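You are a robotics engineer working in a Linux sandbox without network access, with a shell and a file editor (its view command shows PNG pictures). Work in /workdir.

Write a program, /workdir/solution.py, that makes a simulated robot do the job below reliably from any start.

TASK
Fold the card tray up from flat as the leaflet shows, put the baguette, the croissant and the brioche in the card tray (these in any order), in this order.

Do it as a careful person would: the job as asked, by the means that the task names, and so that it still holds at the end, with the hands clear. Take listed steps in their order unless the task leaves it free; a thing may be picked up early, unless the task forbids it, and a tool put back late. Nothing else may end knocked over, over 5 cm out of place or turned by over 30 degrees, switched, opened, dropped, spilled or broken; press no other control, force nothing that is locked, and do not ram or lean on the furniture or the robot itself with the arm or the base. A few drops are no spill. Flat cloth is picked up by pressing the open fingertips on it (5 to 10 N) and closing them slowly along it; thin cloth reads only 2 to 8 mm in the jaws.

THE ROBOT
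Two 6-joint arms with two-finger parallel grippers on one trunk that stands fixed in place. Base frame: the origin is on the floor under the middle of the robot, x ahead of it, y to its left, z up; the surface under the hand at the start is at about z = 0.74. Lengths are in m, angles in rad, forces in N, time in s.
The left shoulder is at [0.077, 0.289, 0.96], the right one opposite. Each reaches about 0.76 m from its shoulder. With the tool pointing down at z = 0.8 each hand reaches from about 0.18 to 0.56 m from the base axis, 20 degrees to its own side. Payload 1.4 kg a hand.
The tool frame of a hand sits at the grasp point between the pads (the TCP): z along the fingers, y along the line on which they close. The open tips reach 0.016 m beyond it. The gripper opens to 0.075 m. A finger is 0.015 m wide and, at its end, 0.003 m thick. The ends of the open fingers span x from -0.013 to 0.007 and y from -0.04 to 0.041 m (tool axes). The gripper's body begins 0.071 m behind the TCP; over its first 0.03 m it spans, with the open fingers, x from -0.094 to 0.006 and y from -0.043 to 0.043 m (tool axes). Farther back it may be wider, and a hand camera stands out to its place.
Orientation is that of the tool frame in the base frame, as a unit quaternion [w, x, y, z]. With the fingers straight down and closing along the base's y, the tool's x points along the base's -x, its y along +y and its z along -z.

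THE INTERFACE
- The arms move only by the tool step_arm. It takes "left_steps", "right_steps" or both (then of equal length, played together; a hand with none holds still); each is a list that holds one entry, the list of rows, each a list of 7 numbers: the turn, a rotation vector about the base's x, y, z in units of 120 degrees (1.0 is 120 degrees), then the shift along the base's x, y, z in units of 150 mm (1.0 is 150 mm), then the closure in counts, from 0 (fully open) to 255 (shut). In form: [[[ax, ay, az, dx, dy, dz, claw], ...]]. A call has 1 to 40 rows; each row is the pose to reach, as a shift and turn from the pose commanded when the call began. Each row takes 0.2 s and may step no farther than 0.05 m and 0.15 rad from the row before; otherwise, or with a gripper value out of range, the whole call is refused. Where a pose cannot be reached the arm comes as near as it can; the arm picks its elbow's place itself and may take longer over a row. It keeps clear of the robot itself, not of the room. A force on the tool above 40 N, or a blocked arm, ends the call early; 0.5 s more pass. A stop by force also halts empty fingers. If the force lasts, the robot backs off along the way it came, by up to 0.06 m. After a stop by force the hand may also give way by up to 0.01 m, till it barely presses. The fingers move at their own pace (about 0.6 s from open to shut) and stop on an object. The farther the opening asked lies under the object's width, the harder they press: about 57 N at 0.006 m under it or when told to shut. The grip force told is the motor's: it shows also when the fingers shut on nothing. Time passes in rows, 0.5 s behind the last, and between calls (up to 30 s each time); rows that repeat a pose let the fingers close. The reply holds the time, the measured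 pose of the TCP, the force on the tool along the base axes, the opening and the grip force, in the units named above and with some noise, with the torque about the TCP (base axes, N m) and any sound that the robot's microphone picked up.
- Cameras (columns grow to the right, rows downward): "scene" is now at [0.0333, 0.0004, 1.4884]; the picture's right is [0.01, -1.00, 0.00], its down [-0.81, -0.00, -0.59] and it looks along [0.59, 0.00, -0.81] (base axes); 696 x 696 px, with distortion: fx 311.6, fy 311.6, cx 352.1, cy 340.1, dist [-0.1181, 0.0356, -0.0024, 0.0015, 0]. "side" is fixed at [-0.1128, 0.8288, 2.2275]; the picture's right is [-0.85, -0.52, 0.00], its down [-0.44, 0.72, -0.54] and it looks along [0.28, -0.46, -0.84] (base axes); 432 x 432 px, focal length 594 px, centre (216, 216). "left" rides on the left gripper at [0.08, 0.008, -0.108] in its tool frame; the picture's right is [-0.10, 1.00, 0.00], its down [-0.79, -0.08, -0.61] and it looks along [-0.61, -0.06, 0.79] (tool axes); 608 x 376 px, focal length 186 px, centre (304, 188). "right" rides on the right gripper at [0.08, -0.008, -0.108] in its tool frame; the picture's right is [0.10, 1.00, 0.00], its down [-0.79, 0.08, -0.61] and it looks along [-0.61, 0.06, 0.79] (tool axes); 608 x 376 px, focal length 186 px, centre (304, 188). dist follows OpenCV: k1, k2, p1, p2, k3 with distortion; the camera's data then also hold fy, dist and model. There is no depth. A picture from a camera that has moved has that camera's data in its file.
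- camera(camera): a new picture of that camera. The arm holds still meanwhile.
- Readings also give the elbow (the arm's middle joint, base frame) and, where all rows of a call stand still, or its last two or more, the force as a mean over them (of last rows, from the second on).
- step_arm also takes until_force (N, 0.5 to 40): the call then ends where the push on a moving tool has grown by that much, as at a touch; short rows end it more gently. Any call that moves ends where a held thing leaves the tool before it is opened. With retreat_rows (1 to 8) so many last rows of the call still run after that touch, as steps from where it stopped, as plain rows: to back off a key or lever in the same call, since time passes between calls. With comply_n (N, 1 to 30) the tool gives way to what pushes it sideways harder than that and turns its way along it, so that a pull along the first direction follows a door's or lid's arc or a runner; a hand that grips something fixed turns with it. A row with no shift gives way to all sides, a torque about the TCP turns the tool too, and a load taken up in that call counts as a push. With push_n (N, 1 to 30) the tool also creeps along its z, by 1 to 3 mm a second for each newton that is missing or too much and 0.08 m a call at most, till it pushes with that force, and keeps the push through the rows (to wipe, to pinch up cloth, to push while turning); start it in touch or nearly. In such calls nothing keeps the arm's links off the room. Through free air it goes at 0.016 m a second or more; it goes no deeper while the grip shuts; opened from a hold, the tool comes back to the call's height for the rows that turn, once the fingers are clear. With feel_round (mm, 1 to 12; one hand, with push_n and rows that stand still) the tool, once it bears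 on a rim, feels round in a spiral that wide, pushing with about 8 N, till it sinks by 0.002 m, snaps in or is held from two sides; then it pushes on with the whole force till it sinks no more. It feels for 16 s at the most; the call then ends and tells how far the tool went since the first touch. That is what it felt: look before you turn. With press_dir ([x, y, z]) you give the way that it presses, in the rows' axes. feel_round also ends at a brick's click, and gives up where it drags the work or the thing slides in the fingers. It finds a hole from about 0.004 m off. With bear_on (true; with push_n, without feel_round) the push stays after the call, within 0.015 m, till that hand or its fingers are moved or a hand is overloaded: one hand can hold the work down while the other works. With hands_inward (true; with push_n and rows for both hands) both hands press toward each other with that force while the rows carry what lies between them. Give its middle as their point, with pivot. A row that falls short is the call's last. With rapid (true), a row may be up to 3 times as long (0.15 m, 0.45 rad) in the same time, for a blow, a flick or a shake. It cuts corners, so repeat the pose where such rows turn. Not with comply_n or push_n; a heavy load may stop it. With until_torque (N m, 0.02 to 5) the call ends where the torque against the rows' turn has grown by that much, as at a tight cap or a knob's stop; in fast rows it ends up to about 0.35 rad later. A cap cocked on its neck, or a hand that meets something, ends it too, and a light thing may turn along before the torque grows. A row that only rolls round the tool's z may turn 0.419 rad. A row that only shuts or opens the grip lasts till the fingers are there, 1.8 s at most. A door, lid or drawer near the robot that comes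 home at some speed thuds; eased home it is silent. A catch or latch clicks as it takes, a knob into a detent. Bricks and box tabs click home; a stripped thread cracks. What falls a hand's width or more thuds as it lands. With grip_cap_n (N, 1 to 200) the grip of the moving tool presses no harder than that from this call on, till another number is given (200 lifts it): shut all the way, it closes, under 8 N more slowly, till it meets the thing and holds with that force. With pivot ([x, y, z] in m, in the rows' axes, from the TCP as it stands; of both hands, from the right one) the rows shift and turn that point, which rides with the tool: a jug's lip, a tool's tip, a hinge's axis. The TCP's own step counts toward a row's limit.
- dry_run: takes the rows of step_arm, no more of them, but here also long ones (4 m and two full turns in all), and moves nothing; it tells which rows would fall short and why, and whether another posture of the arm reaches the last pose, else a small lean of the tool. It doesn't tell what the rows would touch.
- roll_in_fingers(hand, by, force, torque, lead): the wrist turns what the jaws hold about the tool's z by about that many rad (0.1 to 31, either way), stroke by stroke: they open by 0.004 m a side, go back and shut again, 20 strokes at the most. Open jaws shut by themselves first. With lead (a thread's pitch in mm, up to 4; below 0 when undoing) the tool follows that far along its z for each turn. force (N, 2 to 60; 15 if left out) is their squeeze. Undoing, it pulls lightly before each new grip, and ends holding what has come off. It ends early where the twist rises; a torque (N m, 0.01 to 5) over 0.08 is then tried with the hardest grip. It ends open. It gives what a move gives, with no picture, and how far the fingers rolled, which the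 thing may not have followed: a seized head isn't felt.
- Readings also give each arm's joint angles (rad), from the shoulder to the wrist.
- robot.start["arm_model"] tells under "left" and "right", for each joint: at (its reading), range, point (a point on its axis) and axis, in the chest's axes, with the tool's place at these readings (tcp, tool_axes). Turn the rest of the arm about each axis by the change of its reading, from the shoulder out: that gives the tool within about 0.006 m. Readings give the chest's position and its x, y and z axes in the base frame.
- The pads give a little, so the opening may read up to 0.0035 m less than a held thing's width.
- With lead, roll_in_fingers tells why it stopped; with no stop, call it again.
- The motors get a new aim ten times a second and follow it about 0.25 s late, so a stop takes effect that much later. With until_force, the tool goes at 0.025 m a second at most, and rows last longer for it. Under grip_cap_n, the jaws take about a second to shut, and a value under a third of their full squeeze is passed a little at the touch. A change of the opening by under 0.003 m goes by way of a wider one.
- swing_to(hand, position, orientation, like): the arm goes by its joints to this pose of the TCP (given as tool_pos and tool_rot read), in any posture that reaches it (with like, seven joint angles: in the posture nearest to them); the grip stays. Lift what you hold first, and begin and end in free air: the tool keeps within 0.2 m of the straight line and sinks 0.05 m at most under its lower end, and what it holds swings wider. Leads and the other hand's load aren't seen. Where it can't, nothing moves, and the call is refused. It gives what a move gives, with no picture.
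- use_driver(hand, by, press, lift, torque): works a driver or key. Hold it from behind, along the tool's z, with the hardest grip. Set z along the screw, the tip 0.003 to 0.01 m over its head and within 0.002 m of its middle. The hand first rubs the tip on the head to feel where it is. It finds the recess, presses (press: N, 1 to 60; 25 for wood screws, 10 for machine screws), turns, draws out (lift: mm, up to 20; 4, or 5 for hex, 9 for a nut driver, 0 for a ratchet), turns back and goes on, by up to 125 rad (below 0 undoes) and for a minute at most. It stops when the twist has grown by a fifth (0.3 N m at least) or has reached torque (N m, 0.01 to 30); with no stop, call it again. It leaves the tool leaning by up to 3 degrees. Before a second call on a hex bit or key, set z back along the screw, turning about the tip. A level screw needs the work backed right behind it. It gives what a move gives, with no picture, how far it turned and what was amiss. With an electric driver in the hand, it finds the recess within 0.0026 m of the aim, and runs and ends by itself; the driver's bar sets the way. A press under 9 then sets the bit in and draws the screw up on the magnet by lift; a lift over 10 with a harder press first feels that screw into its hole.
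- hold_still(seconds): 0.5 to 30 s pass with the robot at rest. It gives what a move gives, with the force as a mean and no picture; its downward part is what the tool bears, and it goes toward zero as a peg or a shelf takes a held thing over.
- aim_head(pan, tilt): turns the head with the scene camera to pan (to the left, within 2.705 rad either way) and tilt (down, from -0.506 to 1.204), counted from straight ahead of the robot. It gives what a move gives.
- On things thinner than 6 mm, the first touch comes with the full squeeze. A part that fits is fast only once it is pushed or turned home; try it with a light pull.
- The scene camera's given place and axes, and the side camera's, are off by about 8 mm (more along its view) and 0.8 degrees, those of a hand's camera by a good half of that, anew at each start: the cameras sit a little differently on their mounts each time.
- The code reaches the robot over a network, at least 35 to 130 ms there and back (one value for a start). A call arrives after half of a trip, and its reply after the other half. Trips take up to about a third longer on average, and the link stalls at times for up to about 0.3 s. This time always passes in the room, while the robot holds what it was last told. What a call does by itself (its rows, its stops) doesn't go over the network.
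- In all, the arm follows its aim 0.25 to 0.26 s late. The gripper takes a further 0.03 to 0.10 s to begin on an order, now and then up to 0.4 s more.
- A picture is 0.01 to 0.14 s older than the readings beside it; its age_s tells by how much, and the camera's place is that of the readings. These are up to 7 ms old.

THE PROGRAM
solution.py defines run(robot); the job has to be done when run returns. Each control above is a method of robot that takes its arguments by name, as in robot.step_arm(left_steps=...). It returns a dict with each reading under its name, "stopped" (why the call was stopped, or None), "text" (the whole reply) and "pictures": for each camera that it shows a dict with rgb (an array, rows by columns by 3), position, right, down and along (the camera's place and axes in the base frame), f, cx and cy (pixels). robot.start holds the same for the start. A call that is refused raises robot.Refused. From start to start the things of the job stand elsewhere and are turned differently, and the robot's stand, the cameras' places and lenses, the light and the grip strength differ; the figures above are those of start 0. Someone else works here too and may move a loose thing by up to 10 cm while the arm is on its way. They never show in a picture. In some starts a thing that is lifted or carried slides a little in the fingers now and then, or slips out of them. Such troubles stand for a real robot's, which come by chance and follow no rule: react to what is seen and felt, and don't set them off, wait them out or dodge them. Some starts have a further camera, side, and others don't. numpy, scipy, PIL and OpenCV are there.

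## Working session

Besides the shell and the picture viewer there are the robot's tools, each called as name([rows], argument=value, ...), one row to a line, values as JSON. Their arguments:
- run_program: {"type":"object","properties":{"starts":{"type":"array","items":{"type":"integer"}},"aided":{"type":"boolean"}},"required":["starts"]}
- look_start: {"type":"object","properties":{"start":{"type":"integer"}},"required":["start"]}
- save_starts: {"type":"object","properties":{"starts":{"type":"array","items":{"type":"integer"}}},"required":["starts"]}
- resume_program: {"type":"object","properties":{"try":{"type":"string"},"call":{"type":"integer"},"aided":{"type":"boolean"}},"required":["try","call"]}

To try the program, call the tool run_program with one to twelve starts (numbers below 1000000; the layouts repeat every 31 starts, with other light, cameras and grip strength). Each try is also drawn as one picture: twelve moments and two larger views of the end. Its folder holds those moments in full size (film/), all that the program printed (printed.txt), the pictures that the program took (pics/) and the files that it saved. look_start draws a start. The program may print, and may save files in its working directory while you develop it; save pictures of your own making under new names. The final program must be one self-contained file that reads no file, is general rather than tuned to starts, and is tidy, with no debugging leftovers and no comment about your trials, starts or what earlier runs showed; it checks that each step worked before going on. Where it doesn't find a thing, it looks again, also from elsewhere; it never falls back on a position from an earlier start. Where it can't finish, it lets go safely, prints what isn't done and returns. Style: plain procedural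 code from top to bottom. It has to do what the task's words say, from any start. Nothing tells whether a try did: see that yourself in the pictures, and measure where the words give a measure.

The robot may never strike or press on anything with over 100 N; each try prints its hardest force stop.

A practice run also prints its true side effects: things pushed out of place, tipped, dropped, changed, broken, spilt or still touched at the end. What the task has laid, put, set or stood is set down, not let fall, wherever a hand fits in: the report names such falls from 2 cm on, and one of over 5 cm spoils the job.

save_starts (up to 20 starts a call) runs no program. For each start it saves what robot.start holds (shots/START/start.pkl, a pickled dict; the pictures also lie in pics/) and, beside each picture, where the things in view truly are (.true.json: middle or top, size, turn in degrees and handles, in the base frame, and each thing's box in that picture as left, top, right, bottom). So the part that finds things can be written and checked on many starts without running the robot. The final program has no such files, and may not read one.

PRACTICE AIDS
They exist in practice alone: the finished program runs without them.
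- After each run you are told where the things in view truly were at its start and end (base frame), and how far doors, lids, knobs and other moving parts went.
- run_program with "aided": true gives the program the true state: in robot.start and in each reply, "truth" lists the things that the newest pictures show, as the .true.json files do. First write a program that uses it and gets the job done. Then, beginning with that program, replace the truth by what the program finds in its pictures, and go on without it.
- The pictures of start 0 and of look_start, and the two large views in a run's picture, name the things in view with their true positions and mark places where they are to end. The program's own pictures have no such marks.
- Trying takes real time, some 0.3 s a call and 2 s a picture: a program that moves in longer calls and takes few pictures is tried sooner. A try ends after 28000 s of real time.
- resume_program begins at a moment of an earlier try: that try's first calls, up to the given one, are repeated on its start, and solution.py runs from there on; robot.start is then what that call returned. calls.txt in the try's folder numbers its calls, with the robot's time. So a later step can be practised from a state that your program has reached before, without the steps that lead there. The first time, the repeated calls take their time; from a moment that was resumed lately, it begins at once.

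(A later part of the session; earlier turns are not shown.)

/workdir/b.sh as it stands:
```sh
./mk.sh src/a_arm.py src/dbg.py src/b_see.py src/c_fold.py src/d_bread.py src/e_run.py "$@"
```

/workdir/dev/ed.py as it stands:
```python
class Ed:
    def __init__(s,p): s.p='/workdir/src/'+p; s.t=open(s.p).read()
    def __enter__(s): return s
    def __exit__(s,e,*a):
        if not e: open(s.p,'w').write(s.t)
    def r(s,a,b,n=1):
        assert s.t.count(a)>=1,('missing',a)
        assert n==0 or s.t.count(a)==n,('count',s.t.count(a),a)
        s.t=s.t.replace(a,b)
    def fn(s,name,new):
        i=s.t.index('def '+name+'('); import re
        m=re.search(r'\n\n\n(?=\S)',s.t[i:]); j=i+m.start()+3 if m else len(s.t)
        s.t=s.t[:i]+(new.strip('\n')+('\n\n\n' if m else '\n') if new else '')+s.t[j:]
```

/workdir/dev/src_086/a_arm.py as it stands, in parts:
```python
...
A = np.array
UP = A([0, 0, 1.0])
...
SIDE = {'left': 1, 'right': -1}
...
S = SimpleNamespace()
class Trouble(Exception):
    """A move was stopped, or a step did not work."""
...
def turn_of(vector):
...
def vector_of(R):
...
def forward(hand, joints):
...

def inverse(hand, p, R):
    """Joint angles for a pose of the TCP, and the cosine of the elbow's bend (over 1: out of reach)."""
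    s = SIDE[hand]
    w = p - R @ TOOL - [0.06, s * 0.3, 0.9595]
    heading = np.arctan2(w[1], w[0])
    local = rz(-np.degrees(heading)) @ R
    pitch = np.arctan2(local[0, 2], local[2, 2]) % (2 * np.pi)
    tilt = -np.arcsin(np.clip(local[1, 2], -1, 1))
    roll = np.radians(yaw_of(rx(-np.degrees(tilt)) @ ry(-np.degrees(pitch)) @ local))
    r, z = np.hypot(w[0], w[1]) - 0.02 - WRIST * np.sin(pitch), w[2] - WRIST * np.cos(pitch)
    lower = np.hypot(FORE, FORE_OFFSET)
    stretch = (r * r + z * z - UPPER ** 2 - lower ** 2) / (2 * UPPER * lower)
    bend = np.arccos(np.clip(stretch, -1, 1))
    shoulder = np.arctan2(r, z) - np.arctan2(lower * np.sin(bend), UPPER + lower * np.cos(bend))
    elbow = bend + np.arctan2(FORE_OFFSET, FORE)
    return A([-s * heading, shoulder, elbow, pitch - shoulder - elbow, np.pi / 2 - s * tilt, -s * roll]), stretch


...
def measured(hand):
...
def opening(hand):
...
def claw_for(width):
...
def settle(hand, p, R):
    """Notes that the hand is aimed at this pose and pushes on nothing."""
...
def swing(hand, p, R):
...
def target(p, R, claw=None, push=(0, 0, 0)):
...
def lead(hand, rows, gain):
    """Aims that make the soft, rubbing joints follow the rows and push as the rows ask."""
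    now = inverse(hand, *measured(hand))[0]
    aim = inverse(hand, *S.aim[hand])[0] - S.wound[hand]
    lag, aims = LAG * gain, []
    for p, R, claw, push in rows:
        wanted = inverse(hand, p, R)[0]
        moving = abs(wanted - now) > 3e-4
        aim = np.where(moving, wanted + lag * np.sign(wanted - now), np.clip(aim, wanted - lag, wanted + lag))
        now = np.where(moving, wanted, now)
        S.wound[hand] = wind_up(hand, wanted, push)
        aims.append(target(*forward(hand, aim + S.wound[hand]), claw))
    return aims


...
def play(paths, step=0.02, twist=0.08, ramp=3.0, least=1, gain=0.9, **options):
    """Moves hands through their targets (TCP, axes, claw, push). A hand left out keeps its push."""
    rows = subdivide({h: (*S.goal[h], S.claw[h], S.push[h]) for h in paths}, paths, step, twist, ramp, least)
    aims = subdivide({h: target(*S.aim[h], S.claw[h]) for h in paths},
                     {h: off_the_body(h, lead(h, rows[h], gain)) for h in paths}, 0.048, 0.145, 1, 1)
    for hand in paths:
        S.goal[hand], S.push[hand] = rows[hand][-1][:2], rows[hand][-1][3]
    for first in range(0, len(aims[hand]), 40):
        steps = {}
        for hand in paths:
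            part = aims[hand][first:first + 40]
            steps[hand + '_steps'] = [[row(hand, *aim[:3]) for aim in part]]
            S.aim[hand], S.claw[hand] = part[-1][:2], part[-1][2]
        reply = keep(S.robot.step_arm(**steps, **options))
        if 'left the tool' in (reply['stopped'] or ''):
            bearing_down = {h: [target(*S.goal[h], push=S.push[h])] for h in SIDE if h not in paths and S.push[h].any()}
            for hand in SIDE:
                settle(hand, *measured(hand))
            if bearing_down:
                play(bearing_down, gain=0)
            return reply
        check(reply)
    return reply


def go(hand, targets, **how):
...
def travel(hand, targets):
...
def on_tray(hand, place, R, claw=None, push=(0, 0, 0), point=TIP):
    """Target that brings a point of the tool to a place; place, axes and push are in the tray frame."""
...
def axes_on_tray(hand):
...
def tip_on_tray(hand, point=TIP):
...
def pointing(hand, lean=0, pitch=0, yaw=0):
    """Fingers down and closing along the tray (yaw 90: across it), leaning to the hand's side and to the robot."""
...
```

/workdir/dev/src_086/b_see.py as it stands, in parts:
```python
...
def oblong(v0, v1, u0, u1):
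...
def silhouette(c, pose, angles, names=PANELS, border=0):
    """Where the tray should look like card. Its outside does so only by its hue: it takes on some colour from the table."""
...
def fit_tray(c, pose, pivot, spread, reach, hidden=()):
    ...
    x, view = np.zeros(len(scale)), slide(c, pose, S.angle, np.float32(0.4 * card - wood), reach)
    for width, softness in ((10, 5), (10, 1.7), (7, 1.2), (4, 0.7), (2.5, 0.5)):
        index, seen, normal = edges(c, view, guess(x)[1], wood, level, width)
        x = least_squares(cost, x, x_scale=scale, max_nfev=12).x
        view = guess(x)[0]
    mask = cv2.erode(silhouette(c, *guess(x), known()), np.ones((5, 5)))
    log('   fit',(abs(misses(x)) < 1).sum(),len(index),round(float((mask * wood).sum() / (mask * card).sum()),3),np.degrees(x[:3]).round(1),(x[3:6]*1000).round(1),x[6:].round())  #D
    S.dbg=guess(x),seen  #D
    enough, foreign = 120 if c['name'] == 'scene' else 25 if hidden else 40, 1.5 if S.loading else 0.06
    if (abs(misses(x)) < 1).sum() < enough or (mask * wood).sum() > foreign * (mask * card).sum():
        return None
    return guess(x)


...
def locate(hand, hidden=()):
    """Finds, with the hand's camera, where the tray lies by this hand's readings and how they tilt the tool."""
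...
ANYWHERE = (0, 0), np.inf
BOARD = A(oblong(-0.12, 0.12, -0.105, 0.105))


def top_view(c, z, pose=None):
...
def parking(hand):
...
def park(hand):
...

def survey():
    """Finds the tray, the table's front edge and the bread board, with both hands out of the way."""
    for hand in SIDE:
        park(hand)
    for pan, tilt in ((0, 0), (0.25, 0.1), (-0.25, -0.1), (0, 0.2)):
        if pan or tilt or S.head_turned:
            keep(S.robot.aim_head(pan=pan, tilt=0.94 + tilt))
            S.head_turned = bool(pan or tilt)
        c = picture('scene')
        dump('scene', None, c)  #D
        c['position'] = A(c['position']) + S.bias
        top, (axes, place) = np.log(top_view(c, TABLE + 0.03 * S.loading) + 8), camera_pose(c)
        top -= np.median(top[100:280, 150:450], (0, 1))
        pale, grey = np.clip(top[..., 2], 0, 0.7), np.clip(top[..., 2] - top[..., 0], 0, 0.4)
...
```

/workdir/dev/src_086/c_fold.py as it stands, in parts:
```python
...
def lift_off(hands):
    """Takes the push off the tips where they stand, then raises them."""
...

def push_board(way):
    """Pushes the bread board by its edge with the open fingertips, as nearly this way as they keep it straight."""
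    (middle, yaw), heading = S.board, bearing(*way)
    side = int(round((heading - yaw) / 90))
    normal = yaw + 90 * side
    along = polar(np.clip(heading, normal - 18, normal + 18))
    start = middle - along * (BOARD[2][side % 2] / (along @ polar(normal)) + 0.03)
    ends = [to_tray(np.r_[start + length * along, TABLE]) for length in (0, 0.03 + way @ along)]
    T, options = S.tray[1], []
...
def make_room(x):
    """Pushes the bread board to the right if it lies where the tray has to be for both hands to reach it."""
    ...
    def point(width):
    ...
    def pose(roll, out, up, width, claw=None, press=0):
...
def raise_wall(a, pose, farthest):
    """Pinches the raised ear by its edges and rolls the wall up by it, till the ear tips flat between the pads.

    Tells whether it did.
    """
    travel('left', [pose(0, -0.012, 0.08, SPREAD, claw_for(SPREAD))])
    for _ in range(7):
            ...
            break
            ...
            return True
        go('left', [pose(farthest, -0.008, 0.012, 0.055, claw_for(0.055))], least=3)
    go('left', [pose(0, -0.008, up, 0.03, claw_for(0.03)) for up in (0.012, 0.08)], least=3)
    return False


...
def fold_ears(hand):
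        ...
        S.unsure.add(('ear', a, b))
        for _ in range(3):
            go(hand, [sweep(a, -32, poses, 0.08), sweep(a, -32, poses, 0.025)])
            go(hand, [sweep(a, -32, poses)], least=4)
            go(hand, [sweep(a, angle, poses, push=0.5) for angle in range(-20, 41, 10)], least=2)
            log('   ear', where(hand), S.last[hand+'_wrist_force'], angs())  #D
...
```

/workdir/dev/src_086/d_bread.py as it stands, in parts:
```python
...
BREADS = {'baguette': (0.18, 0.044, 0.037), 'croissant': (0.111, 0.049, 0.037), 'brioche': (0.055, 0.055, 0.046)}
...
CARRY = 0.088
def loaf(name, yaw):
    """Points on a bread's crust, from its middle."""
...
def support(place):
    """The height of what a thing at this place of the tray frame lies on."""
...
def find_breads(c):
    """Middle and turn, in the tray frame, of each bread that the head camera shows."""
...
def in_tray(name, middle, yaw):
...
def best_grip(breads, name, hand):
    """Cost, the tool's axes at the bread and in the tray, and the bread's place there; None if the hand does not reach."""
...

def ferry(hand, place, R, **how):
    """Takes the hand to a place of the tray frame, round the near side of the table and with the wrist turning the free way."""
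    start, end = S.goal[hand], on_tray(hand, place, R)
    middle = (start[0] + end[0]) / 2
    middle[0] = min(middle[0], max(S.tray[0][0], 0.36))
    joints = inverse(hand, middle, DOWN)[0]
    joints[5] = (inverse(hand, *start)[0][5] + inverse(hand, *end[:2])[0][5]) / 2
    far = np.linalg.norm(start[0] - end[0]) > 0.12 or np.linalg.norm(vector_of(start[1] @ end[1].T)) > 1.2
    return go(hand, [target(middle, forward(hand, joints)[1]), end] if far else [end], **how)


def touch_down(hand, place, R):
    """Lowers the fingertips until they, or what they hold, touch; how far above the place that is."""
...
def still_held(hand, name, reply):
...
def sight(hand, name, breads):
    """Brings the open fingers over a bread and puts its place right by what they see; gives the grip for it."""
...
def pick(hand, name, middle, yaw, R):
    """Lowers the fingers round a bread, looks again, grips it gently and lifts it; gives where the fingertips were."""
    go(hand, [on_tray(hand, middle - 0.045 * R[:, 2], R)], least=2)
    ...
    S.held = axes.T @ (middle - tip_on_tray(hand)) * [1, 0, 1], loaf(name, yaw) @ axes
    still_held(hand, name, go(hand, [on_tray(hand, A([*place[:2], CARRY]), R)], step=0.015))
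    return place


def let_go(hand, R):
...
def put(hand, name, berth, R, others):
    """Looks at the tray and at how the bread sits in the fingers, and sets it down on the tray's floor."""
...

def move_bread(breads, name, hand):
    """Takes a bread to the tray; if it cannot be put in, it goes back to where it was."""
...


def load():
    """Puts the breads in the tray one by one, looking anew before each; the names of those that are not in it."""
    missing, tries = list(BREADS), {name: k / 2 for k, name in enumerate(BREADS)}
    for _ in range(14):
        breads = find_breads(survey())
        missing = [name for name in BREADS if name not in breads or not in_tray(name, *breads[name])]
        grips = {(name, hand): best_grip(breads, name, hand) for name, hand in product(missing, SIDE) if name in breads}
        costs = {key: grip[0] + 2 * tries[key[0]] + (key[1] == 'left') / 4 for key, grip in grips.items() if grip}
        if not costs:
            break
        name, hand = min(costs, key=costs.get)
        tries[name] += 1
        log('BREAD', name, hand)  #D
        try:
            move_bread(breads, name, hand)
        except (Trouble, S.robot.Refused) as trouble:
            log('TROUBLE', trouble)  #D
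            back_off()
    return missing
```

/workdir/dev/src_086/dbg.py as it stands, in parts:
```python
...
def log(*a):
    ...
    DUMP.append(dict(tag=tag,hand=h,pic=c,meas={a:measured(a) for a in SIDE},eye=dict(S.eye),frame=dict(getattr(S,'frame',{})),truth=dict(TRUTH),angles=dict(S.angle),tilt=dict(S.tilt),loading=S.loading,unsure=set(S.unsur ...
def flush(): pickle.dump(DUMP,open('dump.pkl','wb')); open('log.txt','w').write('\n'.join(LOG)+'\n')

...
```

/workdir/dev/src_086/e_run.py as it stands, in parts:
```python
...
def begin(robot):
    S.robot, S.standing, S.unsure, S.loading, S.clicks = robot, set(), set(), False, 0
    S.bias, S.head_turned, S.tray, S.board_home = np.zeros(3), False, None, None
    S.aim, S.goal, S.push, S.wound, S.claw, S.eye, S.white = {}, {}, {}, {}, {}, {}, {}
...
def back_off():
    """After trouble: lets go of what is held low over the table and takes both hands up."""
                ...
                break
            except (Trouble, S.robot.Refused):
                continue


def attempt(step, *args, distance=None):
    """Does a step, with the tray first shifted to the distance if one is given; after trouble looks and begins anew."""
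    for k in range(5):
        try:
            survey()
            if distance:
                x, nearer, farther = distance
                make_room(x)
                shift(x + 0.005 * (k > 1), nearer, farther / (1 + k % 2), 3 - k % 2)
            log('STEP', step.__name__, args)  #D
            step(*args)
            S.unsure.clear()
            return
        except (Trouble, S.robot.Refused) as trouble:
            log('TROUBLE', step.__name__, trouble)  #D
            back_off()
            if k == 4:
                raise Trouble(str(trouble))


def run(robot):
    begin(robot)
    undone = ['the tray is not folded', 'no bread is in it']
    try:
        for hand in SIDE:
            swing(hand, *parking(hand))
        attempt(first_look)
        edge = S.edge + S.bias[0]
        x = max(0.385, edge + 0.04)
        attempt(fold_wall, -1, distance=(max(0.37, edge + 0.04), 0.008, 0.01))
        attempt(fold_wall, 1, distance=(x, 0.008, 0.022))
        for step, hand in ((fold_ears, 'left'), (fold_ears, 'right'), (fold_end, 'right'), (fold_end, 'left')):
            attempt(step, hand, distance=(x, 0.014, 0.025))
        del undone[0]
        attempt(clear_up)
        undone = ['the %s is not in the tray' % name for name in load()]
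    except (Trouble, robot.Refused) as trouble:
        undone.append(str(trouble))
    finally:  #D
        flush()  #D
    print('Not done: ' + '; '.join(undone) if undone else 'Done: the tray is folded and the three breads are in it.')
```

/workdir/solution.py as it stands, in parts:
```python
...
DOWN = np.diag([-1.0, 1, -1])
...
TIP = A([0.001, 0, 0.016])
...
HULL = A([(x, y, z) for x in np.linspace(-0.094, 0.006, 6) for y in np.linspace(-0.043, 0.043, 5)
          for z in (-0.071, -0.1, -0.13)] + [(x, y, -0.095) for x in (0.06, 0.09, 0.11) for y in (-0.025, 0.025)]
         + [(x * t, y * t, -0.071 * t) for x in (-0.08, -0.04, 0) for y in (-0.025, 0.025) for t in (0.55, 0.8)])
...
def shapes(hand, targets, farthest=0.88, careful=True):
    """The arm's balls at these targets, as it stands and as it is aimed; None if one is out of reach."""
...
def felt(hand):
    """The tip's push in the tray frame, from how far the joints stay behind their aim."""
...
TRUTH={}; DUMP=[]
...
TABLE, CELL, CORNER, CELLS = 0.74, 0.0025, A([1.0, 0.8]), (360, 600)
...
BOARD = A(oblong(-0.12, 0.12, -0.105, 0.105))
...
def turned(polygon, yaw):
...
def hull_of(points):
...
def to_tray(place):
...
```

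View /tmp/v.png

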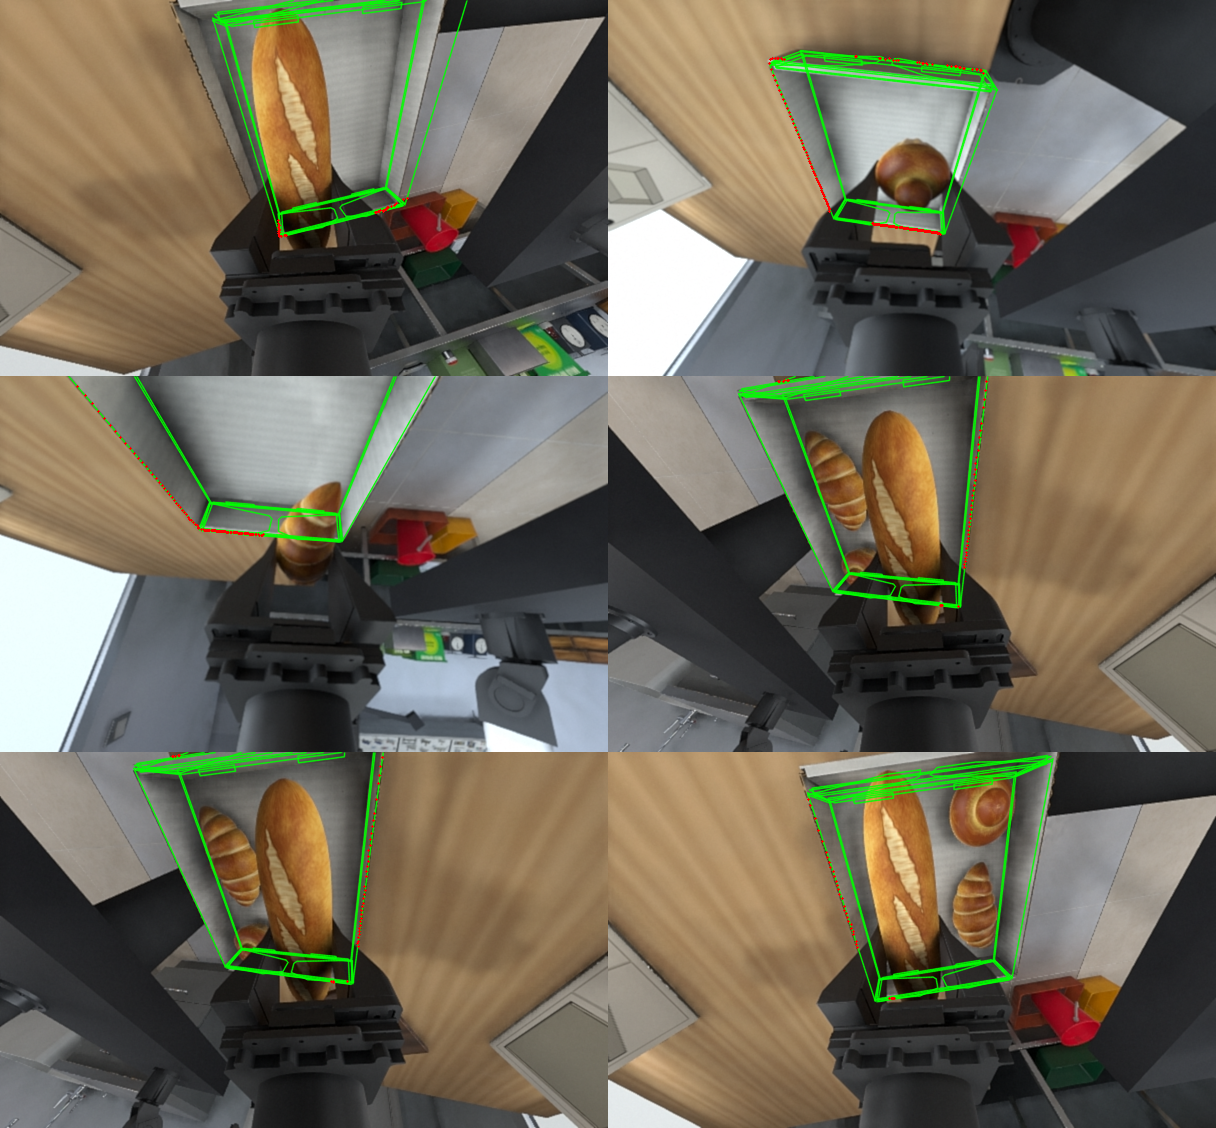

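```bash
cd /workdir; (for k in 1 16 19 22 23 24 28 29 4 7 8; do echo 086_start$k; done; for k in 0 1 10 11 13 16 2 24 29 7; do echo 085_start$k; done) > /tmp/all.txt; nproc
cat /tmp/all.txt | xargs -P 4 -n 3 python3 dev/hand.py 2>&1 | sort > /tmp/hand_before.txt
python3 - <<'E'
import sys; sys.path.insert(0,'dev')
from ed import Ed
with Ed('b_see.py') as e:
    e.fn('slide','''
def slide(c, pose, angles, evidence, reach):
    """The camera's pose, turned so that the tray's silhouette covers the most card and the least wood.

    With the finished tray only the rim counts, and small turns are preferred: the floor has the same hue as the card.
    """
    mask, evidence = (cv2.resize(image, None, fx=0.5, fy=0.5, interpolation=cv2.INTER_AREA)
                      for image in (silhouette(c, pose, angles, border=reach), evidence))
    if S.loading:
        mask -= cv2.blur(mask, (13, 13))
    score = cv2.matchTemplate(mask, evidence, cv2.TM_CCORR)
    if S.loading:
        score *= 1 - 0.25 * np.sum((2 * np.indices(score.shape) / reach - 1) ** 2, 0)
    shift = 2 * A(cv2.minMaxLoc(score)[3]) - reach
    return turn_of(A([shift[1], -shift[0], 0]) / c['f'] * 0.8) @ pose[0], pose[1]
''')
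E
./b.sh; cat /tmp/all.txt | xargs -P 4 -n 3 python3 dev/hand.py 2>&1 | sort > /tmp/hand_after.txt; paste -d'\n' /tmp/hand_before.txt /tmp/hand_after.txt | cut -c1-260
```

```text
2
085_start0 r [-3,0,4] n=315 | l [-2,2,4] n=289 | r [3,0,4] n=218 | l [-1,2,3] n=289 | r* [0,9,2] n=67 | r* [-2,8,3] n=101 | r* [-2,-3,4] n=165
085_start0 r [-3,0,4] n=317 | l [-2,2,4] n=289 | r [-3,0,3] n=214 | l [-1,2,3] n=290 | r* [0,9,2] n=71 | r* [-2,8,3] n=101 | r* [-2,-3,4] n=166
085_start1 r [-1,-1,3] n=336 | l [0,2,3] n=211 | r* [1,7,5] n=55
085_start1 r [-1,-1,3] n=336 | l [0,2,3] n=206 | r* [1,6,5] n=54
085_start10 r [1,0,2] n=307 | l [-4,3,3] n=296 | r* [-1,9,0] n=90 | r* [-1,4,-1] n=114 | r* [0,-5,1] n=188 | l* [2,3,7] n=122
085_start10 r [1,0,2] n=302 | l [-4,3,3] n=296 | r* [-1,7,0] n=90 | r* [-1,4,-1] n=114 | r* [0,-5,1] n=188 | l* [2,3,7] n=123
085_start11 l [-1,-6,6] n=264 | r [-1,-1,1] n=232 | l [-3,-4,5] n=279 | r* [-5,6,-4] n=80 | r* [-8,5,-5] n=98 | r* [-7,-1,-3] n=84
085_start11 l [-1,-6,6] n=264 | r [-1,-1,1] n=234 | l [-4,-4,5] n=284 | r* [-5,6,-4] n=80 | r* [-8,5,-5] n=96 | r* [-7,-2,-3] n=81
085_start13 r [1,-3,2] n=331 | l [2,1,3] n=252 | r* [3,9,1] n=50 | r* [3,5,3] n=108 | r* [3,-3,4] n=198
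085_start13 r [1,-3,2] n=331 | l [2,1,3] n=247 | r* [3,9,1] n=49 | r* [3,5,3] n=108 | r* [3,-3,4] n=197
085_start16 r [-2,-1,2] n=194 | l [-2,1,1] n=249 | r* [7,-3,3] n=48 | r* [1,3,0] n=68 | r* [1,4,0] n=69 | r* [2,4,0] n=68 | r* [1,3,0] n=71 | r* [9,-1,0] n=136
085_start16 r [-2,-1,2] n=192 | l [-2,1,1] n=249 | r* [7,-3,3] n=50 | r* [1,3,0] n=68 | r* [1,4,0] n=69 | r* [2,4,0] n=68 | r* [1,3,0] n=71 | r* [9,-1,0] n=136
085_start2 l [-6,6,3] n=272 | r [-2,-1,1] n=233 | l [-7,4,1] n=265 | r* [-1,1,-1] n=76 | r* [0,2,3] n=106 | r* [0,-5,3] n=192
085_start2 l [-6,6,3] n=271 | r [-2,-1,1] n=240 | l [-7,4,1] n=265 | r* [-1,1,-1] n=77 | r* [0,2,3] n=106 | r* [0,-5,3] n=192
085_start24 
085_start24 
085_start29 
085_start29 
085_start7 r [-7,3,2] n=313 | l [-2,0,5] n=283 | r* [1,-4,0] n=40 | r* [-8,10,0] n=64 | r* [-7,12,0] n=66 | r* [-7,13,1] n=66 | r* [-8,10,0] n=70 | r* [-8,3,0] n=78
085_start7 r [-7,3,2] n=313 | l [-2,-1,5] n=282 | r* [0,1,0] n=41 | r* [-8,10,0] n=64 | r* [-7,12,0] n=68 | r* [-7,13,1] n=66 | r* [-8,10,0] n=69 | r* [-8,3,0] n=78
086_start1 r [-4,-1,3] n=318 | l [2,2,3] n=231 | r* [-3,3,2] n=39 | r* [-4,4,-1] n=115 | r* [-1,-5,8] n=208
086_start1 r [-4,-1,3] n=318 | l [2,2,3] n=231 | r* [-3,3,2] n=40 | r* [-4,4,-1] n=115 | r* [-1,-5,7] n=194
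086_start16 r [-3,-1,0] n=217 | l [-5,3,2] n=306 | r* [0,3,-1] n=42 | r* [-27,2,1] n=49 | r* [-2,-4,1] n=130
086_start16 r [-3,-1,0] n=217 | l [-5,3,2] n=302 | r* [0,4,-1] n=45 | r* [-2,5,0] n=80 | r* [-2,-4,1] n=132
086_start19 r [1,-4,0] n=323 | l [0,-2,6] n=220 | r* [5,0,-1] n=34 | r* [2,1,-1] n=89 | r* [0,-4,3] n=109
086_start19 r [1,-4,0] n=323 | l [0,-2,6] n=219 | r* [5,0,-1] n=34 | r* [2,1,-1] n=89 | r* [1,-4,4] n=107
086_start22 r [-1,-3,0] n=312 | l [-2,2,2] n=191 | r* [4,5,-2] n=125 | r* [1,4,0] n=120 | r* [3,-3,0] n=168
086_start22 r [-1,-3,0] n=311 | l [-2,2,2] n=193 | r* [4,5,-2] n=126 | r* [1,4,0] n=120 | r* [3,-3,0] n=168
086_start23 l [2,-10,7] n=195 | r [-5,1,8] n=296 | l [4,0,5] n=209 | l* [9,6,1] n=80 | r* [-31,-12,-6] n=44
086_start23 l [2,-10,7] n=194 | r [-5,1,8] n=296 | l [3,0,4] n=209 | l* [7,5,2] n=79 | r* [-31,-12,-6] n=44
086_start24 r [-8,4,2] n=180 | l [3,1,4] n=226 | r* [-1,3,3] n=48 | r* [-7,0,1] n=126 | r* [-5,11,2] n=89 | l* [-4,-1,6] n=126
086_start24 r [-9,5,2] n=177 | l [2,1,4] n=230 | r* [-1,7,2] n=38 | r* [-7,0,1] n=127 | r* [-4,11,2] n=89 | l* [-4,-1,6] n=129
086_start28 r [-5,1,1] n=332 | l [2,4,2] n=233 | r* None n=9 | r* [-3,-2,0] n=168 | r* None n=20 | r* [-3,-1,2] n=83
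086_start28 r [-5,1,2] n=325 | l [2,4,2] n=231 | r* None n=8 | r* [-3,-2,0] n=170 | r* None n=21 | r* [-3,-2,2] n=82
086_start29 r [-8,1,3] n=184 | l [1,4,-1] n=189 | r* [-2,-3,2] n=204 | r* [1,9,1] n=106 | r* [2,2,0] n=32
086_start29 r [-8,0,3] n=186 | l [1,4,-1] n=181 | r* [-2,-3,2] n=204 | r* [1,8,1] n=105 | r* [2,3,0] n=34
086_start4 r [-3,-2,3] n=205 | l [2,0,8] n=210 | l* None n=23 | r* [-4,-3,4] n=175 | r* [-1,9,0] n=105 | l* [-8,1,1] n=43 | l* [-8,1,1] n=39 | l* [3,10,0] n=30
086_start4 r [-3,-2,3] n=206 | l [2,0,7] n=205 | l* [0,9,1] n=53 | r* [-4,-3,4] n=182 | r* [-1,9,0] n=105 | l* [-8,1,1] n=43 | l* [-8,2,1] n=36 | l* [3,-3,0] n=38
086_start7 r [-8,1,3] n=300 | l [3,-1,5] n=220 | r* [9,7,2] n=26 | r* None n=18 | r* [-5,2,0] n=81
086_start7 r [-8,1,3] n=294 | l [3,-1,5] n=224 | r* None n=20 | r* [-3,14,0] n=72 | r* [-9,0,5] n=81
086_start8 r [-1,1,3] n=244 | l [-6,-1,4] n=170 | r* [2,1,1] n=159 | r* None n=19 | r* [1,9,2] n=99
086_start8 r [-1,2,3] n=230 | l [3,-1,4] n=232 | r* [2,1,1] n=161 | r* None n=19 | r* [1,9,2] n=99
```

```bash
cd /workdir; python3 - <<'E'
import pickle,cv2,numpy as np
L=lambda k:pickle.load(open('/tmp/ims_%s.pkl'%k,'rb'))
python=[L(28)[2],L(28)[4],L(8)[3],L(19)[2]]
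cv2.imwrite('/tmp/v.png',np.vstack([np.hstack(python[i:i+2]) for i in (0,2)]))
E
python3 dev/head.py 086_start19 086_start4 086_start28 086_start8 086_start29 2>&1 | grep -v "^   [0-9] \|^   10 " | cut -c1-150
```

```text
086_start19
   12 [2, -6] 0.3 -0.4 [[1, 3], [-3, -9], [1, -3]]
   12 [2, -1] 0.4 -0.7 [[1, 3], [-3, -6], [1, -3]]
   12 [1, -8] -0.4 -0.3 [[0, 1], [-3, -6], [1, -3]]
   12 [0, -9] -0.3 -0.1 [[0, 2], [5, -2], [4, -3]]
   12 [-7, -3] -0.4 -0. [[1, 1], [7, -18], [8, -4]]
086_start4
   12 [-2, 2] -0.8 -0.5 [[-4, 3], [-10, 2], [-2, 2]]
   12 [-4, -1] -0.3 -0.6 [[-4, 3], [-10, -1], [-5, 2]]
   12 [-4, -1] -0.3 -0.6 [[-5, 2], [2, 13], [-3, 3]]
   12 [-5, 0] -0.3 -0.6 [[-5, 3], [2, 13], [-3, 2]]
   12 [-4, -1] -0.1 -0.6 [[-5, 3], [2, 13], [4, 1]]
   12 [-4, -1] 0.1 -0.6 [[-4, 5], [-8, 6], [3, 2]]
   12 [-4, -2] 0.0 -0.6 [[-4, 4], [-8, 6], [3, 2]]
   12 [-4, -2] 0.1 -0.6 [[-3, 4], [-8, 6], [3, 2]]
   12 [-5, -2] 0.2 -0.5 [[-3, 3], [-8, 6], [2, 0]]
086_start28
   12 [-2, -2] -1.3 -0.3 [[-13, 2], [-21, 7], [-10, 2]]
   12 [-4, 0] -0.4 -0.7 [[-13, 2], [-21, 5], [-13, 2]]
   12 [-4, 0] -0.5 -0.7 [[-14, 4], [-21, 7], [-13, 2]]
   12 [-4, 0] -0.8 -0.6 [[-14, 4], [-21, 5], [2, 0]]
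   12 [-5, 1] -0.3 -0.6 [[-7, 4], [-21, 5], [1, 0]]
   12 [-7, -4] -1.4 -0.2 [[-7, 2], [-13, 2], [1, 0]]
086_start8
   12 [8, -6] -0.6 -0. [[-2, 2], [-5, 5], [1, -3]]
   12 [4, -7] -0.6 -0.3 [[-2, 2], [-5, 3], [1, -3]]
   12 [4, -7] -0.7 -0.3 [[-3, 0], [-10, -10], [1, -3]]
   12 [4, -7] -1.1 -0.3 [[-2, 0], [-10, -12], [10, -3]]
   12 [4, -8] -0.6 -0.3 [[4, 2], [-10, -11], [10, -3]]
   12 [0, -9] 0.0 -0.1 [[4, -1], [-4, 1], [10, -3]]
086_start29
   FAIL 6
```

View /tmp/v.png

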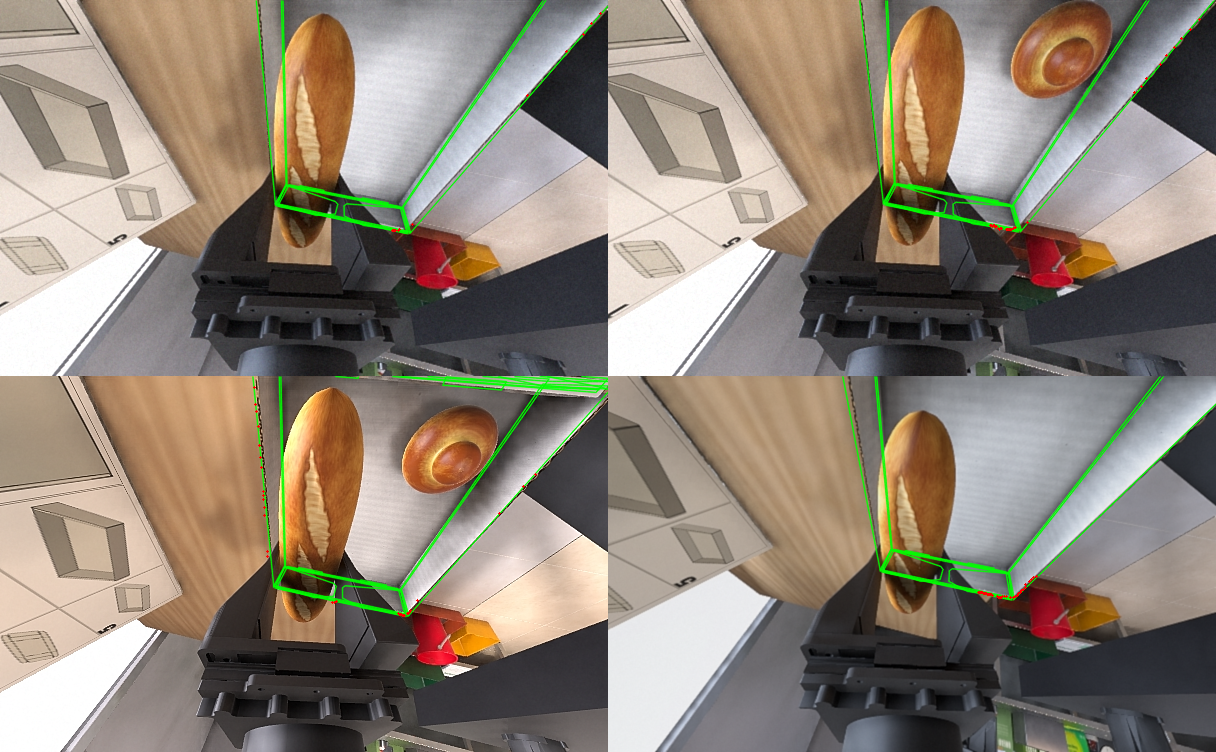

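```bash
cd /workdir; python3 - <<'E'
import sys; sys.path.insert(0,'dev')
from ed import Ed
with Ed('a_arm.py') as e:
    e.r('def inverse(hand, p, R):','def inverse(hand, p, R, straightest=1.0):')
    e.r('bend = np.arccos(np.clip(stretch, -1, 1))','bend = np.arccos(np.clip(stretch, -1, straightest))')
    e.r('wanted = inverse(hand, p, R)[0]','wanted = inverse(hand, p, R, 0.945)[0]')
    e.r('''    """Aims that make the soft, rubbing joints follow the rows and push as the rows ask."""''',
        '''    """Aims that make the soft, rubbing joints follow the rows and push as the rows ask. The elbow stays bent."""''')
    e.r('''            if bearing_down:
                play(bearing_down, gain=0)
''','''            for _ in range(3):
                if not bearing_down or not play(bearing_down, gain=0)['stopped']:
                    break
''')
with Ed('b_see.py') as e:
    e.r('''    enough, foreign = 120 if c['name'] == 'scene' else 25 if hidden else 40, 1.5 if S.loading else 0.06
''','''    enough = 120 if c['name'] == 'scene' else 5 if hidden else 40
    foreign = 0.2 if hidden else 1.5 if S.loading else 0.06
''')
    e.r('''def survey():
    """Finds the tray, the table's front edge and the bread board, with both hands out of the way."""
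    for hand in SIDE:
        park(hand)
    for pan, tilt in ((0, 0), (0.25, 0.1), (-0.25, -0.1), (0, 0.2)):
''','''def survey(first=0):
    """Finds the tray, the table's front edge and the bread board, with both hands out of the way.

    The head takes one glance after another, from the given one on, till it sees the tray.
    """
    for hand in SIDE:
        park(hand)
    for pan, tilt in GLANCES[first:] + GLANCES[:first]:
''')
    e.r('''BOARD = A(oblong(-0.12, 0.12, -0.105, 0.105))
''','''BOARD = A(oblong(-0.12, 0.12, -0.105, 0.105))
GLANCES = [(0, 0), (-0.25, -0.1), (0.25, 0.1), (0, 0.2)]
''')
with Ed('c_fold.py') as e:
    e.r('''        go('left', [pose(farthest, -0.008, 0.012, 0.055, claw_for(0.055))], least=3)
''','''        go('left', [pose(farthest, -0.008, 0.014, 0.055, claw_for(0.055)), pose(farthest / 2, -0.01, 0.018, 0.055)], least=3)
''')
with Ed('d_bread.py') as e:
    e.fn('ferry','''
def ferry(hand, place, R, **how):
    """Takes the hand to a place of the tray frame, round the near side of the table and with the wrist turning the free way."""
    start, end = S.goal[hand], on_tray(hand, place, R)
    middle = (start[0] + end[0]) / 2
    middle[0] = min(middle[0], max(S.tray[0][0], 0.36))
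    axes = forward(hand, (inverse(hand, *start)[0] + inverse(hand, *end[:2])[0]) / 2)[1]
    far = np.linalg.norm(start[0] - end[0]) > 0.12 or np.linalg.norm(vector_of(start[1] @ end[1].T)) > 1.2
    return go(hand, [target(middle, axes), end] if far else [end], **how)
''')
    e.r('''"""Lowers the fingers round a bread, looks again, grips it gently and lifts it; gives where the fingertips were."""''',
        '''"""Lowers the fingers round a bread, looks again and grips it gently; gives where the fingertips are."""''')
    e.r('''    still_held(hand, name, go(hand, [on_tray(hand, A([*place[:2], CARRY]), R)], step=0.015))
    return place
''','''    return place
''')
    e.fn('move_bread','''
def put_back(hand, place, R):
    """Sets a bread that is still in the fingers down where it was picked up or, failing that, right below the hand."""
    for again in range(4):
        if not 0.02 < opening(hand) < 0.068:
            return
        tip, axes = tip_on_tray(hand), axes_on_tray(hand)
        try:
            if again > 1:
                place, R = A([*tip[:2], support(tip) + 0.004]), axes
            elif np.linalg.norm((tip - place)[:2]) > 0.02:
                go(hand, [on_tray(hand, A([*tip[:2], CARRY]), axes)])
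                ferry(hand, A([*place[:2], CARRY]), R, step=0.025, twist=0.1)
            touch_down(hand, place, R)
            return let_go(hand, R)
        except (Trouble, S.robot.Refused):
            resync()


def move_bread(breads, name, hand):
    """Takes a bread to the tray; if it cannot be put in, it goes back to where it was."""
    if hand not in S.white:
        travel(hand, [on_tray(hand, z * UP, pointing(hand, 15, 10), 0) for z in (0.13, 0.09)])
        locate(hand)
    take, leave, berth = sight(hand, name, breads)
    place = pick(hand, name, *breads[name], take)
    others = [middle + 1.15 * loaf(other, yaw) for other, (middle, yaw) in breads.items()
              if other != name and in_tray(other, middle, yaw)]
    try:
        still_held(hand, name, go(hand, [on_tray(hand, A([*place[:2], CARRY]), take)], step=0.015))
        put(hand, name, berth, leave, others)
    except (Trouble, S.robot.Refused):
        put_back(hand, place, take)
        raise
''')
    e.r('''        except (Trouble, S.robot.Refused):
            resync()
''','''        except (Trouble, S.robot.Refused):
            settle(hand, *measured(hand))
''')
    e.fn('load','''
def load():
    """Puts the breads in the tray one by one. It looks anew before each, and from elsewhere if it finds none to take."""
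    tries, glance = {name: k / 2 for k, name in enumerate(BREADS)}, 0
    for _ in range(16):
        breads = find_breads(survey(glance))
        S.missing = [name for name in BREADS if name not in breads or not in_tray(name, *breads[name])]
        grips = {(name, hand): best_grip(breads, name, hand) for name, hand in product(S.missing, SIDE) if name in breads}
        costs = {key: grip[0] + 2 * tries[key[0]] + (key[1] == 'left') / 4 for key, grip in grips.items() if grip}
        glance = 0 if costs else glance + 1
        if not S.missing or glance == len(GLANCES):
            return
        if costs:
            name, hand = min(costs, key=costs.get)
            tries[name] += 1
            log('BREAD', name, hand)  #D
            try:
                move_bread(breads, name, hand)
            except (Trouble, S.robot.Refused):
                trouble()  #D
                back_off()
''')
with Ed('dbg.py') as e:
    e.r("def flush():","def trouble(*a):\n    import sys; log('TROUBLE',*a,sys.exc_info()[1])\ndef flush():")
with Ed('e_run.py') as e:
    e.r("S.bias, S.head_turned, S.tray, S.board_home = np.zeros(3), False, None, None","S.bias, S.head_turned, S.tray, S.board_home, S.missing = np.zeros(3), False, None, None, list(BREADS)")
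    e.fn('attempt','''
def attempt(step, *args, distance=None):
    """Does a step, with the tray first shifted to the distance if one is given.

    After trouble it looks and begins anew, in the end with the tray at another distance.
    """
    for k, extra in enumerate((0, 0, 0.012, 0.022, 0.006, -0.01)):
        try:
            survey()
            if distance:
                x, nearer, farther = distance
                make_room(x)
                shift(x + extra, *((nearer, farther, 3) if k == 0 else (0.007, 0.011, 2.5)))
            log('STEP', step.__name__, args)  #D
            step(*args)
            S.unsure.clear()
            return
        except (Trouble, S.robot.Refused) as error:
            trouble(step.__name__)  #D
            reason = str(error)
            back_off()
    raise Trouble(reason)
''')
    e.fn('run','''
def run(robot):
    begin(robot)
    reasons = []
    try:
        for hand in SIDE:
            swing(hand, *parking(hand))
        attempt(first_look)
        least = S.edge + S.bias[0] + 0.04
        x = max(0.385, least)
        attempt(fold_wall, -1, distance=(max(0.375, least), 0.007, 0.01))
        attempt(fold_wall, 1, distance=(x, 0.008, 0.022))
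        for step, hand in ((fold_ears, 'left'), (fold_ears, 'right'), (fold_end, 'right'), (fold_end, 'left')):
            attempt(step, hand, distance=(x, 0.014, 0.025))
        attempt(clear_up)
        load()
    except (Trouble, robot.Refused) as error:
        reasons.append(str(error))
    finally:  #D
        flush()  #D
    undone = ['the tray is not folded'] * (not S.loading) + ['the %s was not seen in the tray' % name for name in S.missing]
    print('Not done: ' + '; '.join(undone + reasons) if undone + reasons else 'Done: the tray is folded and the breads are in it.')
''')
E
./b.sh; sed -i 's/^def survey():/def survey(first=0):/' dev/fake2.py; python3 dev/fake2.py 3 23 5 27 7 2>&1 | cut -c1-260
python3 - <<'E'
import pickle,json,glob
for k in (5,27):
    for f in sorted(glob.glob(f'/workdir/shots/{k}/pics/*scene*true.json')):
        for t in json.load(open(f)):
            if t['name'] in('card tray','baguette','croissant','brioche','wooden bread board') or 'leaf' in t['name']: print(k,t['name'],t.get('centre'),t.get('yaw'))
E
```

```text
3 Done: the tray is folded and the breads are in it.
   edge 0.26 [0.38 0.05] ['1.15', '0.86', '1.11', '-0.15', '0.22', '0.3', '0.21', '0.21', '1.78'] 227 473 []
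23 Done: the tray is folded and the breads are in it.
   edge 0.34 [0.45 0.22] ['1.4', '0.9', '-0.15', '0.22', '0.8', '0.21', '0.21'] 228 471 ['push left 37 [ 0.   -0.14] [array([ 0.0058, -0.1929, -0.001 ', 'push right 5 [0.   0.14] [array([ 0.0262, -0.5712, -0.001 ])']
5 Not done: the croissant was not seen in the tray
   edge 0.36 [0.47 0.03] ['1.11', '1.63', '-0.15', '0.22', '0.22', '0.21', '0.21', '1.2'] 199 417 []
27 Not done: the tray is not folded; the baguette was not seen in the tray; the croissant was not seen in the tray; the brioche was not seen in the tray; the bread board is out of reach
   edge 0.36 [0.54 0.37] [] 26 17 ['TROUBLE fold_wall the bread board is out of reach', 'TROUBLE fold_wall the bread board is out of reach', 'TROUBLE fold_wall the bread board is out of reach', 'TROUBLE fold_wall the bread board is out of reach', 'TROUBLE fold
7 Done: the tray is folded and the breads are in it.
   edge 0.31 [0.42 0.06] ['1.86', '0.87', '1.11', '-0.15', '0.22', '0.55', '0.21', '0.21', '1.45'] 225 469 []Traceback (most recent call last):
  File "<stdin>", line 5, in <module>
TypeError: string indices must be integers, not 'str'
```

```bash
cd /workdir; python3 - <<'E'
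import pickle,json,glob,cv2,numpy as np
for k in (5,27):
    f=sorted(glob.glob(f'/workdir/shots/{k}/pics/*scene*true.json'))[0]
    J=json.load(open(f)); J=J if isinstance(J,list) else [v for v in J.values() if isinstance(v,list)][0]
    for t in J:
        if isinstance(t,dict) and (t['name'] in('card tray','baguette','croissant','brioche','wooden bread board') or 'leaf' in t['name']): print(k,t['name'],t.get('centre'),t.get('yaw'))
cv2.imwrite('/tmp/v.png',np.hstack([cv2.imread(f'shots/{k}/pics/000_scene.png')[60:460] for k in (5,27)]))
E
```

```text
5 card tray [0.48, 0.07, 0.741] -83.0
5 baguette [0.619, -0.279, 0.77] 15.0
5 croissant [0.788, -0.234, 0.771] 15.0
5 brioche [0.71, -0.286, 0.78] 15.0
27 card tray [0.529, 0.374, 0.741] 83.0
27 baguette [0.569, 0.08, 0.77] -112.0
27 croissant [0.504, -0.082, 0.771] -112.0
27 brioche [0.509, 0.012, 0.78] -112.0
```

View /tmp/v.png

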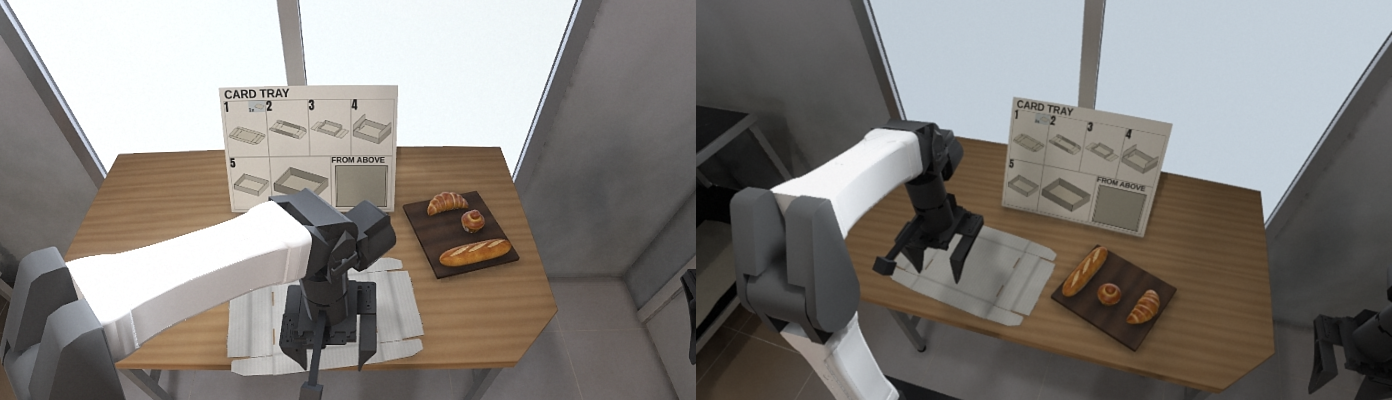

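```bash
cd /workdir; cp -r src dev/src_087; python3 - <<'E'
import sys; sys.path.insert(0,'dev')
from ed import Ed
with Ed('c_fold.py') as e:
    e.fn('push_board','''
def drag_board(way):
    """Slides the bread board this way under the shut fingertips, which press on a free part of its top."""
    breads = [hull_of(middle + loaf(name, yaw)) for name, (middle, yaw) in find_breads(survey()).items()]
    (middle, yaw), way = S.board, np.r_[way, 0] @ S.tray[1]
    along, centre, options = way / np.linalg.norm(way), to_tray(np.r_[middle, TABLE + 0.012]), []
    push = 8 * along - 13 * UP
    for spot, hand, lean, pitch in product(product(*np.linspace(-1, 1, 9) * (BOARD[2][:, None] - 0.024)), SIDE, (0, 15, 30), (0, 15, 30)):
        place, R = to_tray(np.r_[middle + turned(A(spot), yaw), TABLE + 0.012]), pointing(hand, lean, pitch)
        low = [point[:2].tolist() for point in place + (np.vstack([HULL, TIP, -TIP]) - TIP) @ R.T if point[2] < 0.07]
        room = min([0.04] + [-cv2.pointPolygonTest(bread, point, True) for bread in breads for point in low])
        if room > 0.018:
            options.append((12 * abs(np.cross(place - centre, along)[2]) + (lean + pitch) / 90 - 60 * room, hand, place, R))
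    for _, hand, place, R in sorted(options, key=lambda option: option[0]):
        targets = [on_tray(hand, place + t * way + z * UP, R, push=push * (z == 0)) for t in (0, 1) for z in (0, 0.08)]
        if shapes(hand, targets, 0.86, False) is not None:
            break
    else:
        raise Trouble('the bread board is out of reach')
    log('push', hand, _, way, place - centre, np.degrees(vector_of(R @ DOWN)).round())  #D
    ferry(hand, place + 0.08 * UP, R, step=0.04, twist=0.13)
    go(hand, [on_tray(hand, place + z * UP, R, 255) for z in (0.08, 0.03)], least=3)
    if touch_down(hand, place, R) > 0.018:
        raise Trouble('the fingers do not get onto the bread board')
    place = tip_on_tray(hand)
    go(hand, [on_tray(hand, place, R, push=push[2] * UP), on_tray(hand, place + 0.6 * way, R, push=push)], step=0.008, ramp=1.5)
    behind = (place + 0.6 * way - tip_on_tray(hand)) * [1, 1, 0]
    log('  behind', behind, felt(hand))  #D
    go(hand, [on_tray(hand, place + way + np.clip(behind, -0.03, 0.03), R, push=push)], step=0.008)
    log('  pushed', tip_on_tray(hand) - place, felt(hand))  #D
    lift_off([hand])
    survey()
''')
    e.r('push_board(','drag_board(',0)
    e.r('"""Pushes the bread board to the right if','"""Slides the bread board to the right if')
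E
cat > src/m_t.py <<'E'
def tb(): b=TRUTH['wooden bread board']; log('BOARD',b['centre'],b['yaw'],[TRUTH[n]['centre'] for n in BREADS])
def run(robot):
  try:
    begin(robot)
    for hand in SIDE: swing(hand, *parking(hand))
    attempt(first_look); survey(); tb()
    if S.board[0][0]>0.65:
        S.board_home=S.board; drag_board(A([-0.19,-0.02]))
    else: make_room(max(0.375,S.edge+0.04))
    tb()
    for _ in range(3):
        if np.linalg.norm(S.board_home[0] - S.board[0]) < 0.025: break
        drag_board(S.board_home[0] - S.board[0]); tb()
  except Trouble: trouble()
  finally: flush()
E
./b.sh src/m_t.py; python3 -c "
import ast;ast.parse(open('/workdir/solution.py').read())"; sed -i 's/push_board/drag_board/g' dev/fake2.py; ./b.sh;  python3 dev/fake2.py 27 23 4 2>&1 | grep -v "option\|BREAD" | cut -c1-360; ./b.sh src/m_t.py
```

```text
27 Done: the tray is folded and the breads are in it.
   edge 0.36 [0.47 0.3 ] ['1.11', '1.66', '-0.15', '0.22', '0.3', '0.21', '0.21'] 241 500 ['push right -0.8409181489642588 [ 0.032  -0.2379  0.    ] [-0', 'push right -2.214268775629005 [0.   0.24 0.  ] [ 0.0016 -0.1']
23 Done: the tray is folded and the breads are in it.
   edge 0.34 [0.45 0.22] ['1.4', '0.9', '-0.15', '0.22', '0.8', '0.21', '0.21'] 232 475 ['push right -1.7520630519249298 [ 0.0211 -0.1384  0.    ] [-0', 'push right -2.319692271601794 [0.   0.14 0.  ] [-0.0067 -0.0']
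4 Done: the tray is folded and the breads are in it.
   edge 0.31 [0.42 0.13] ['1.4', '0.86', '1.11', '-0.15', '0.22', '0.3', '0.21', '0.21', '1.32'] 244 505 ['push right -1.6526317334652456 [ 0.0131 -0.0483  0.    ] [ 0', 'push right -2.360178165594325 [0.   0.05 0.  ] [ 0.0033 -0.1']
```

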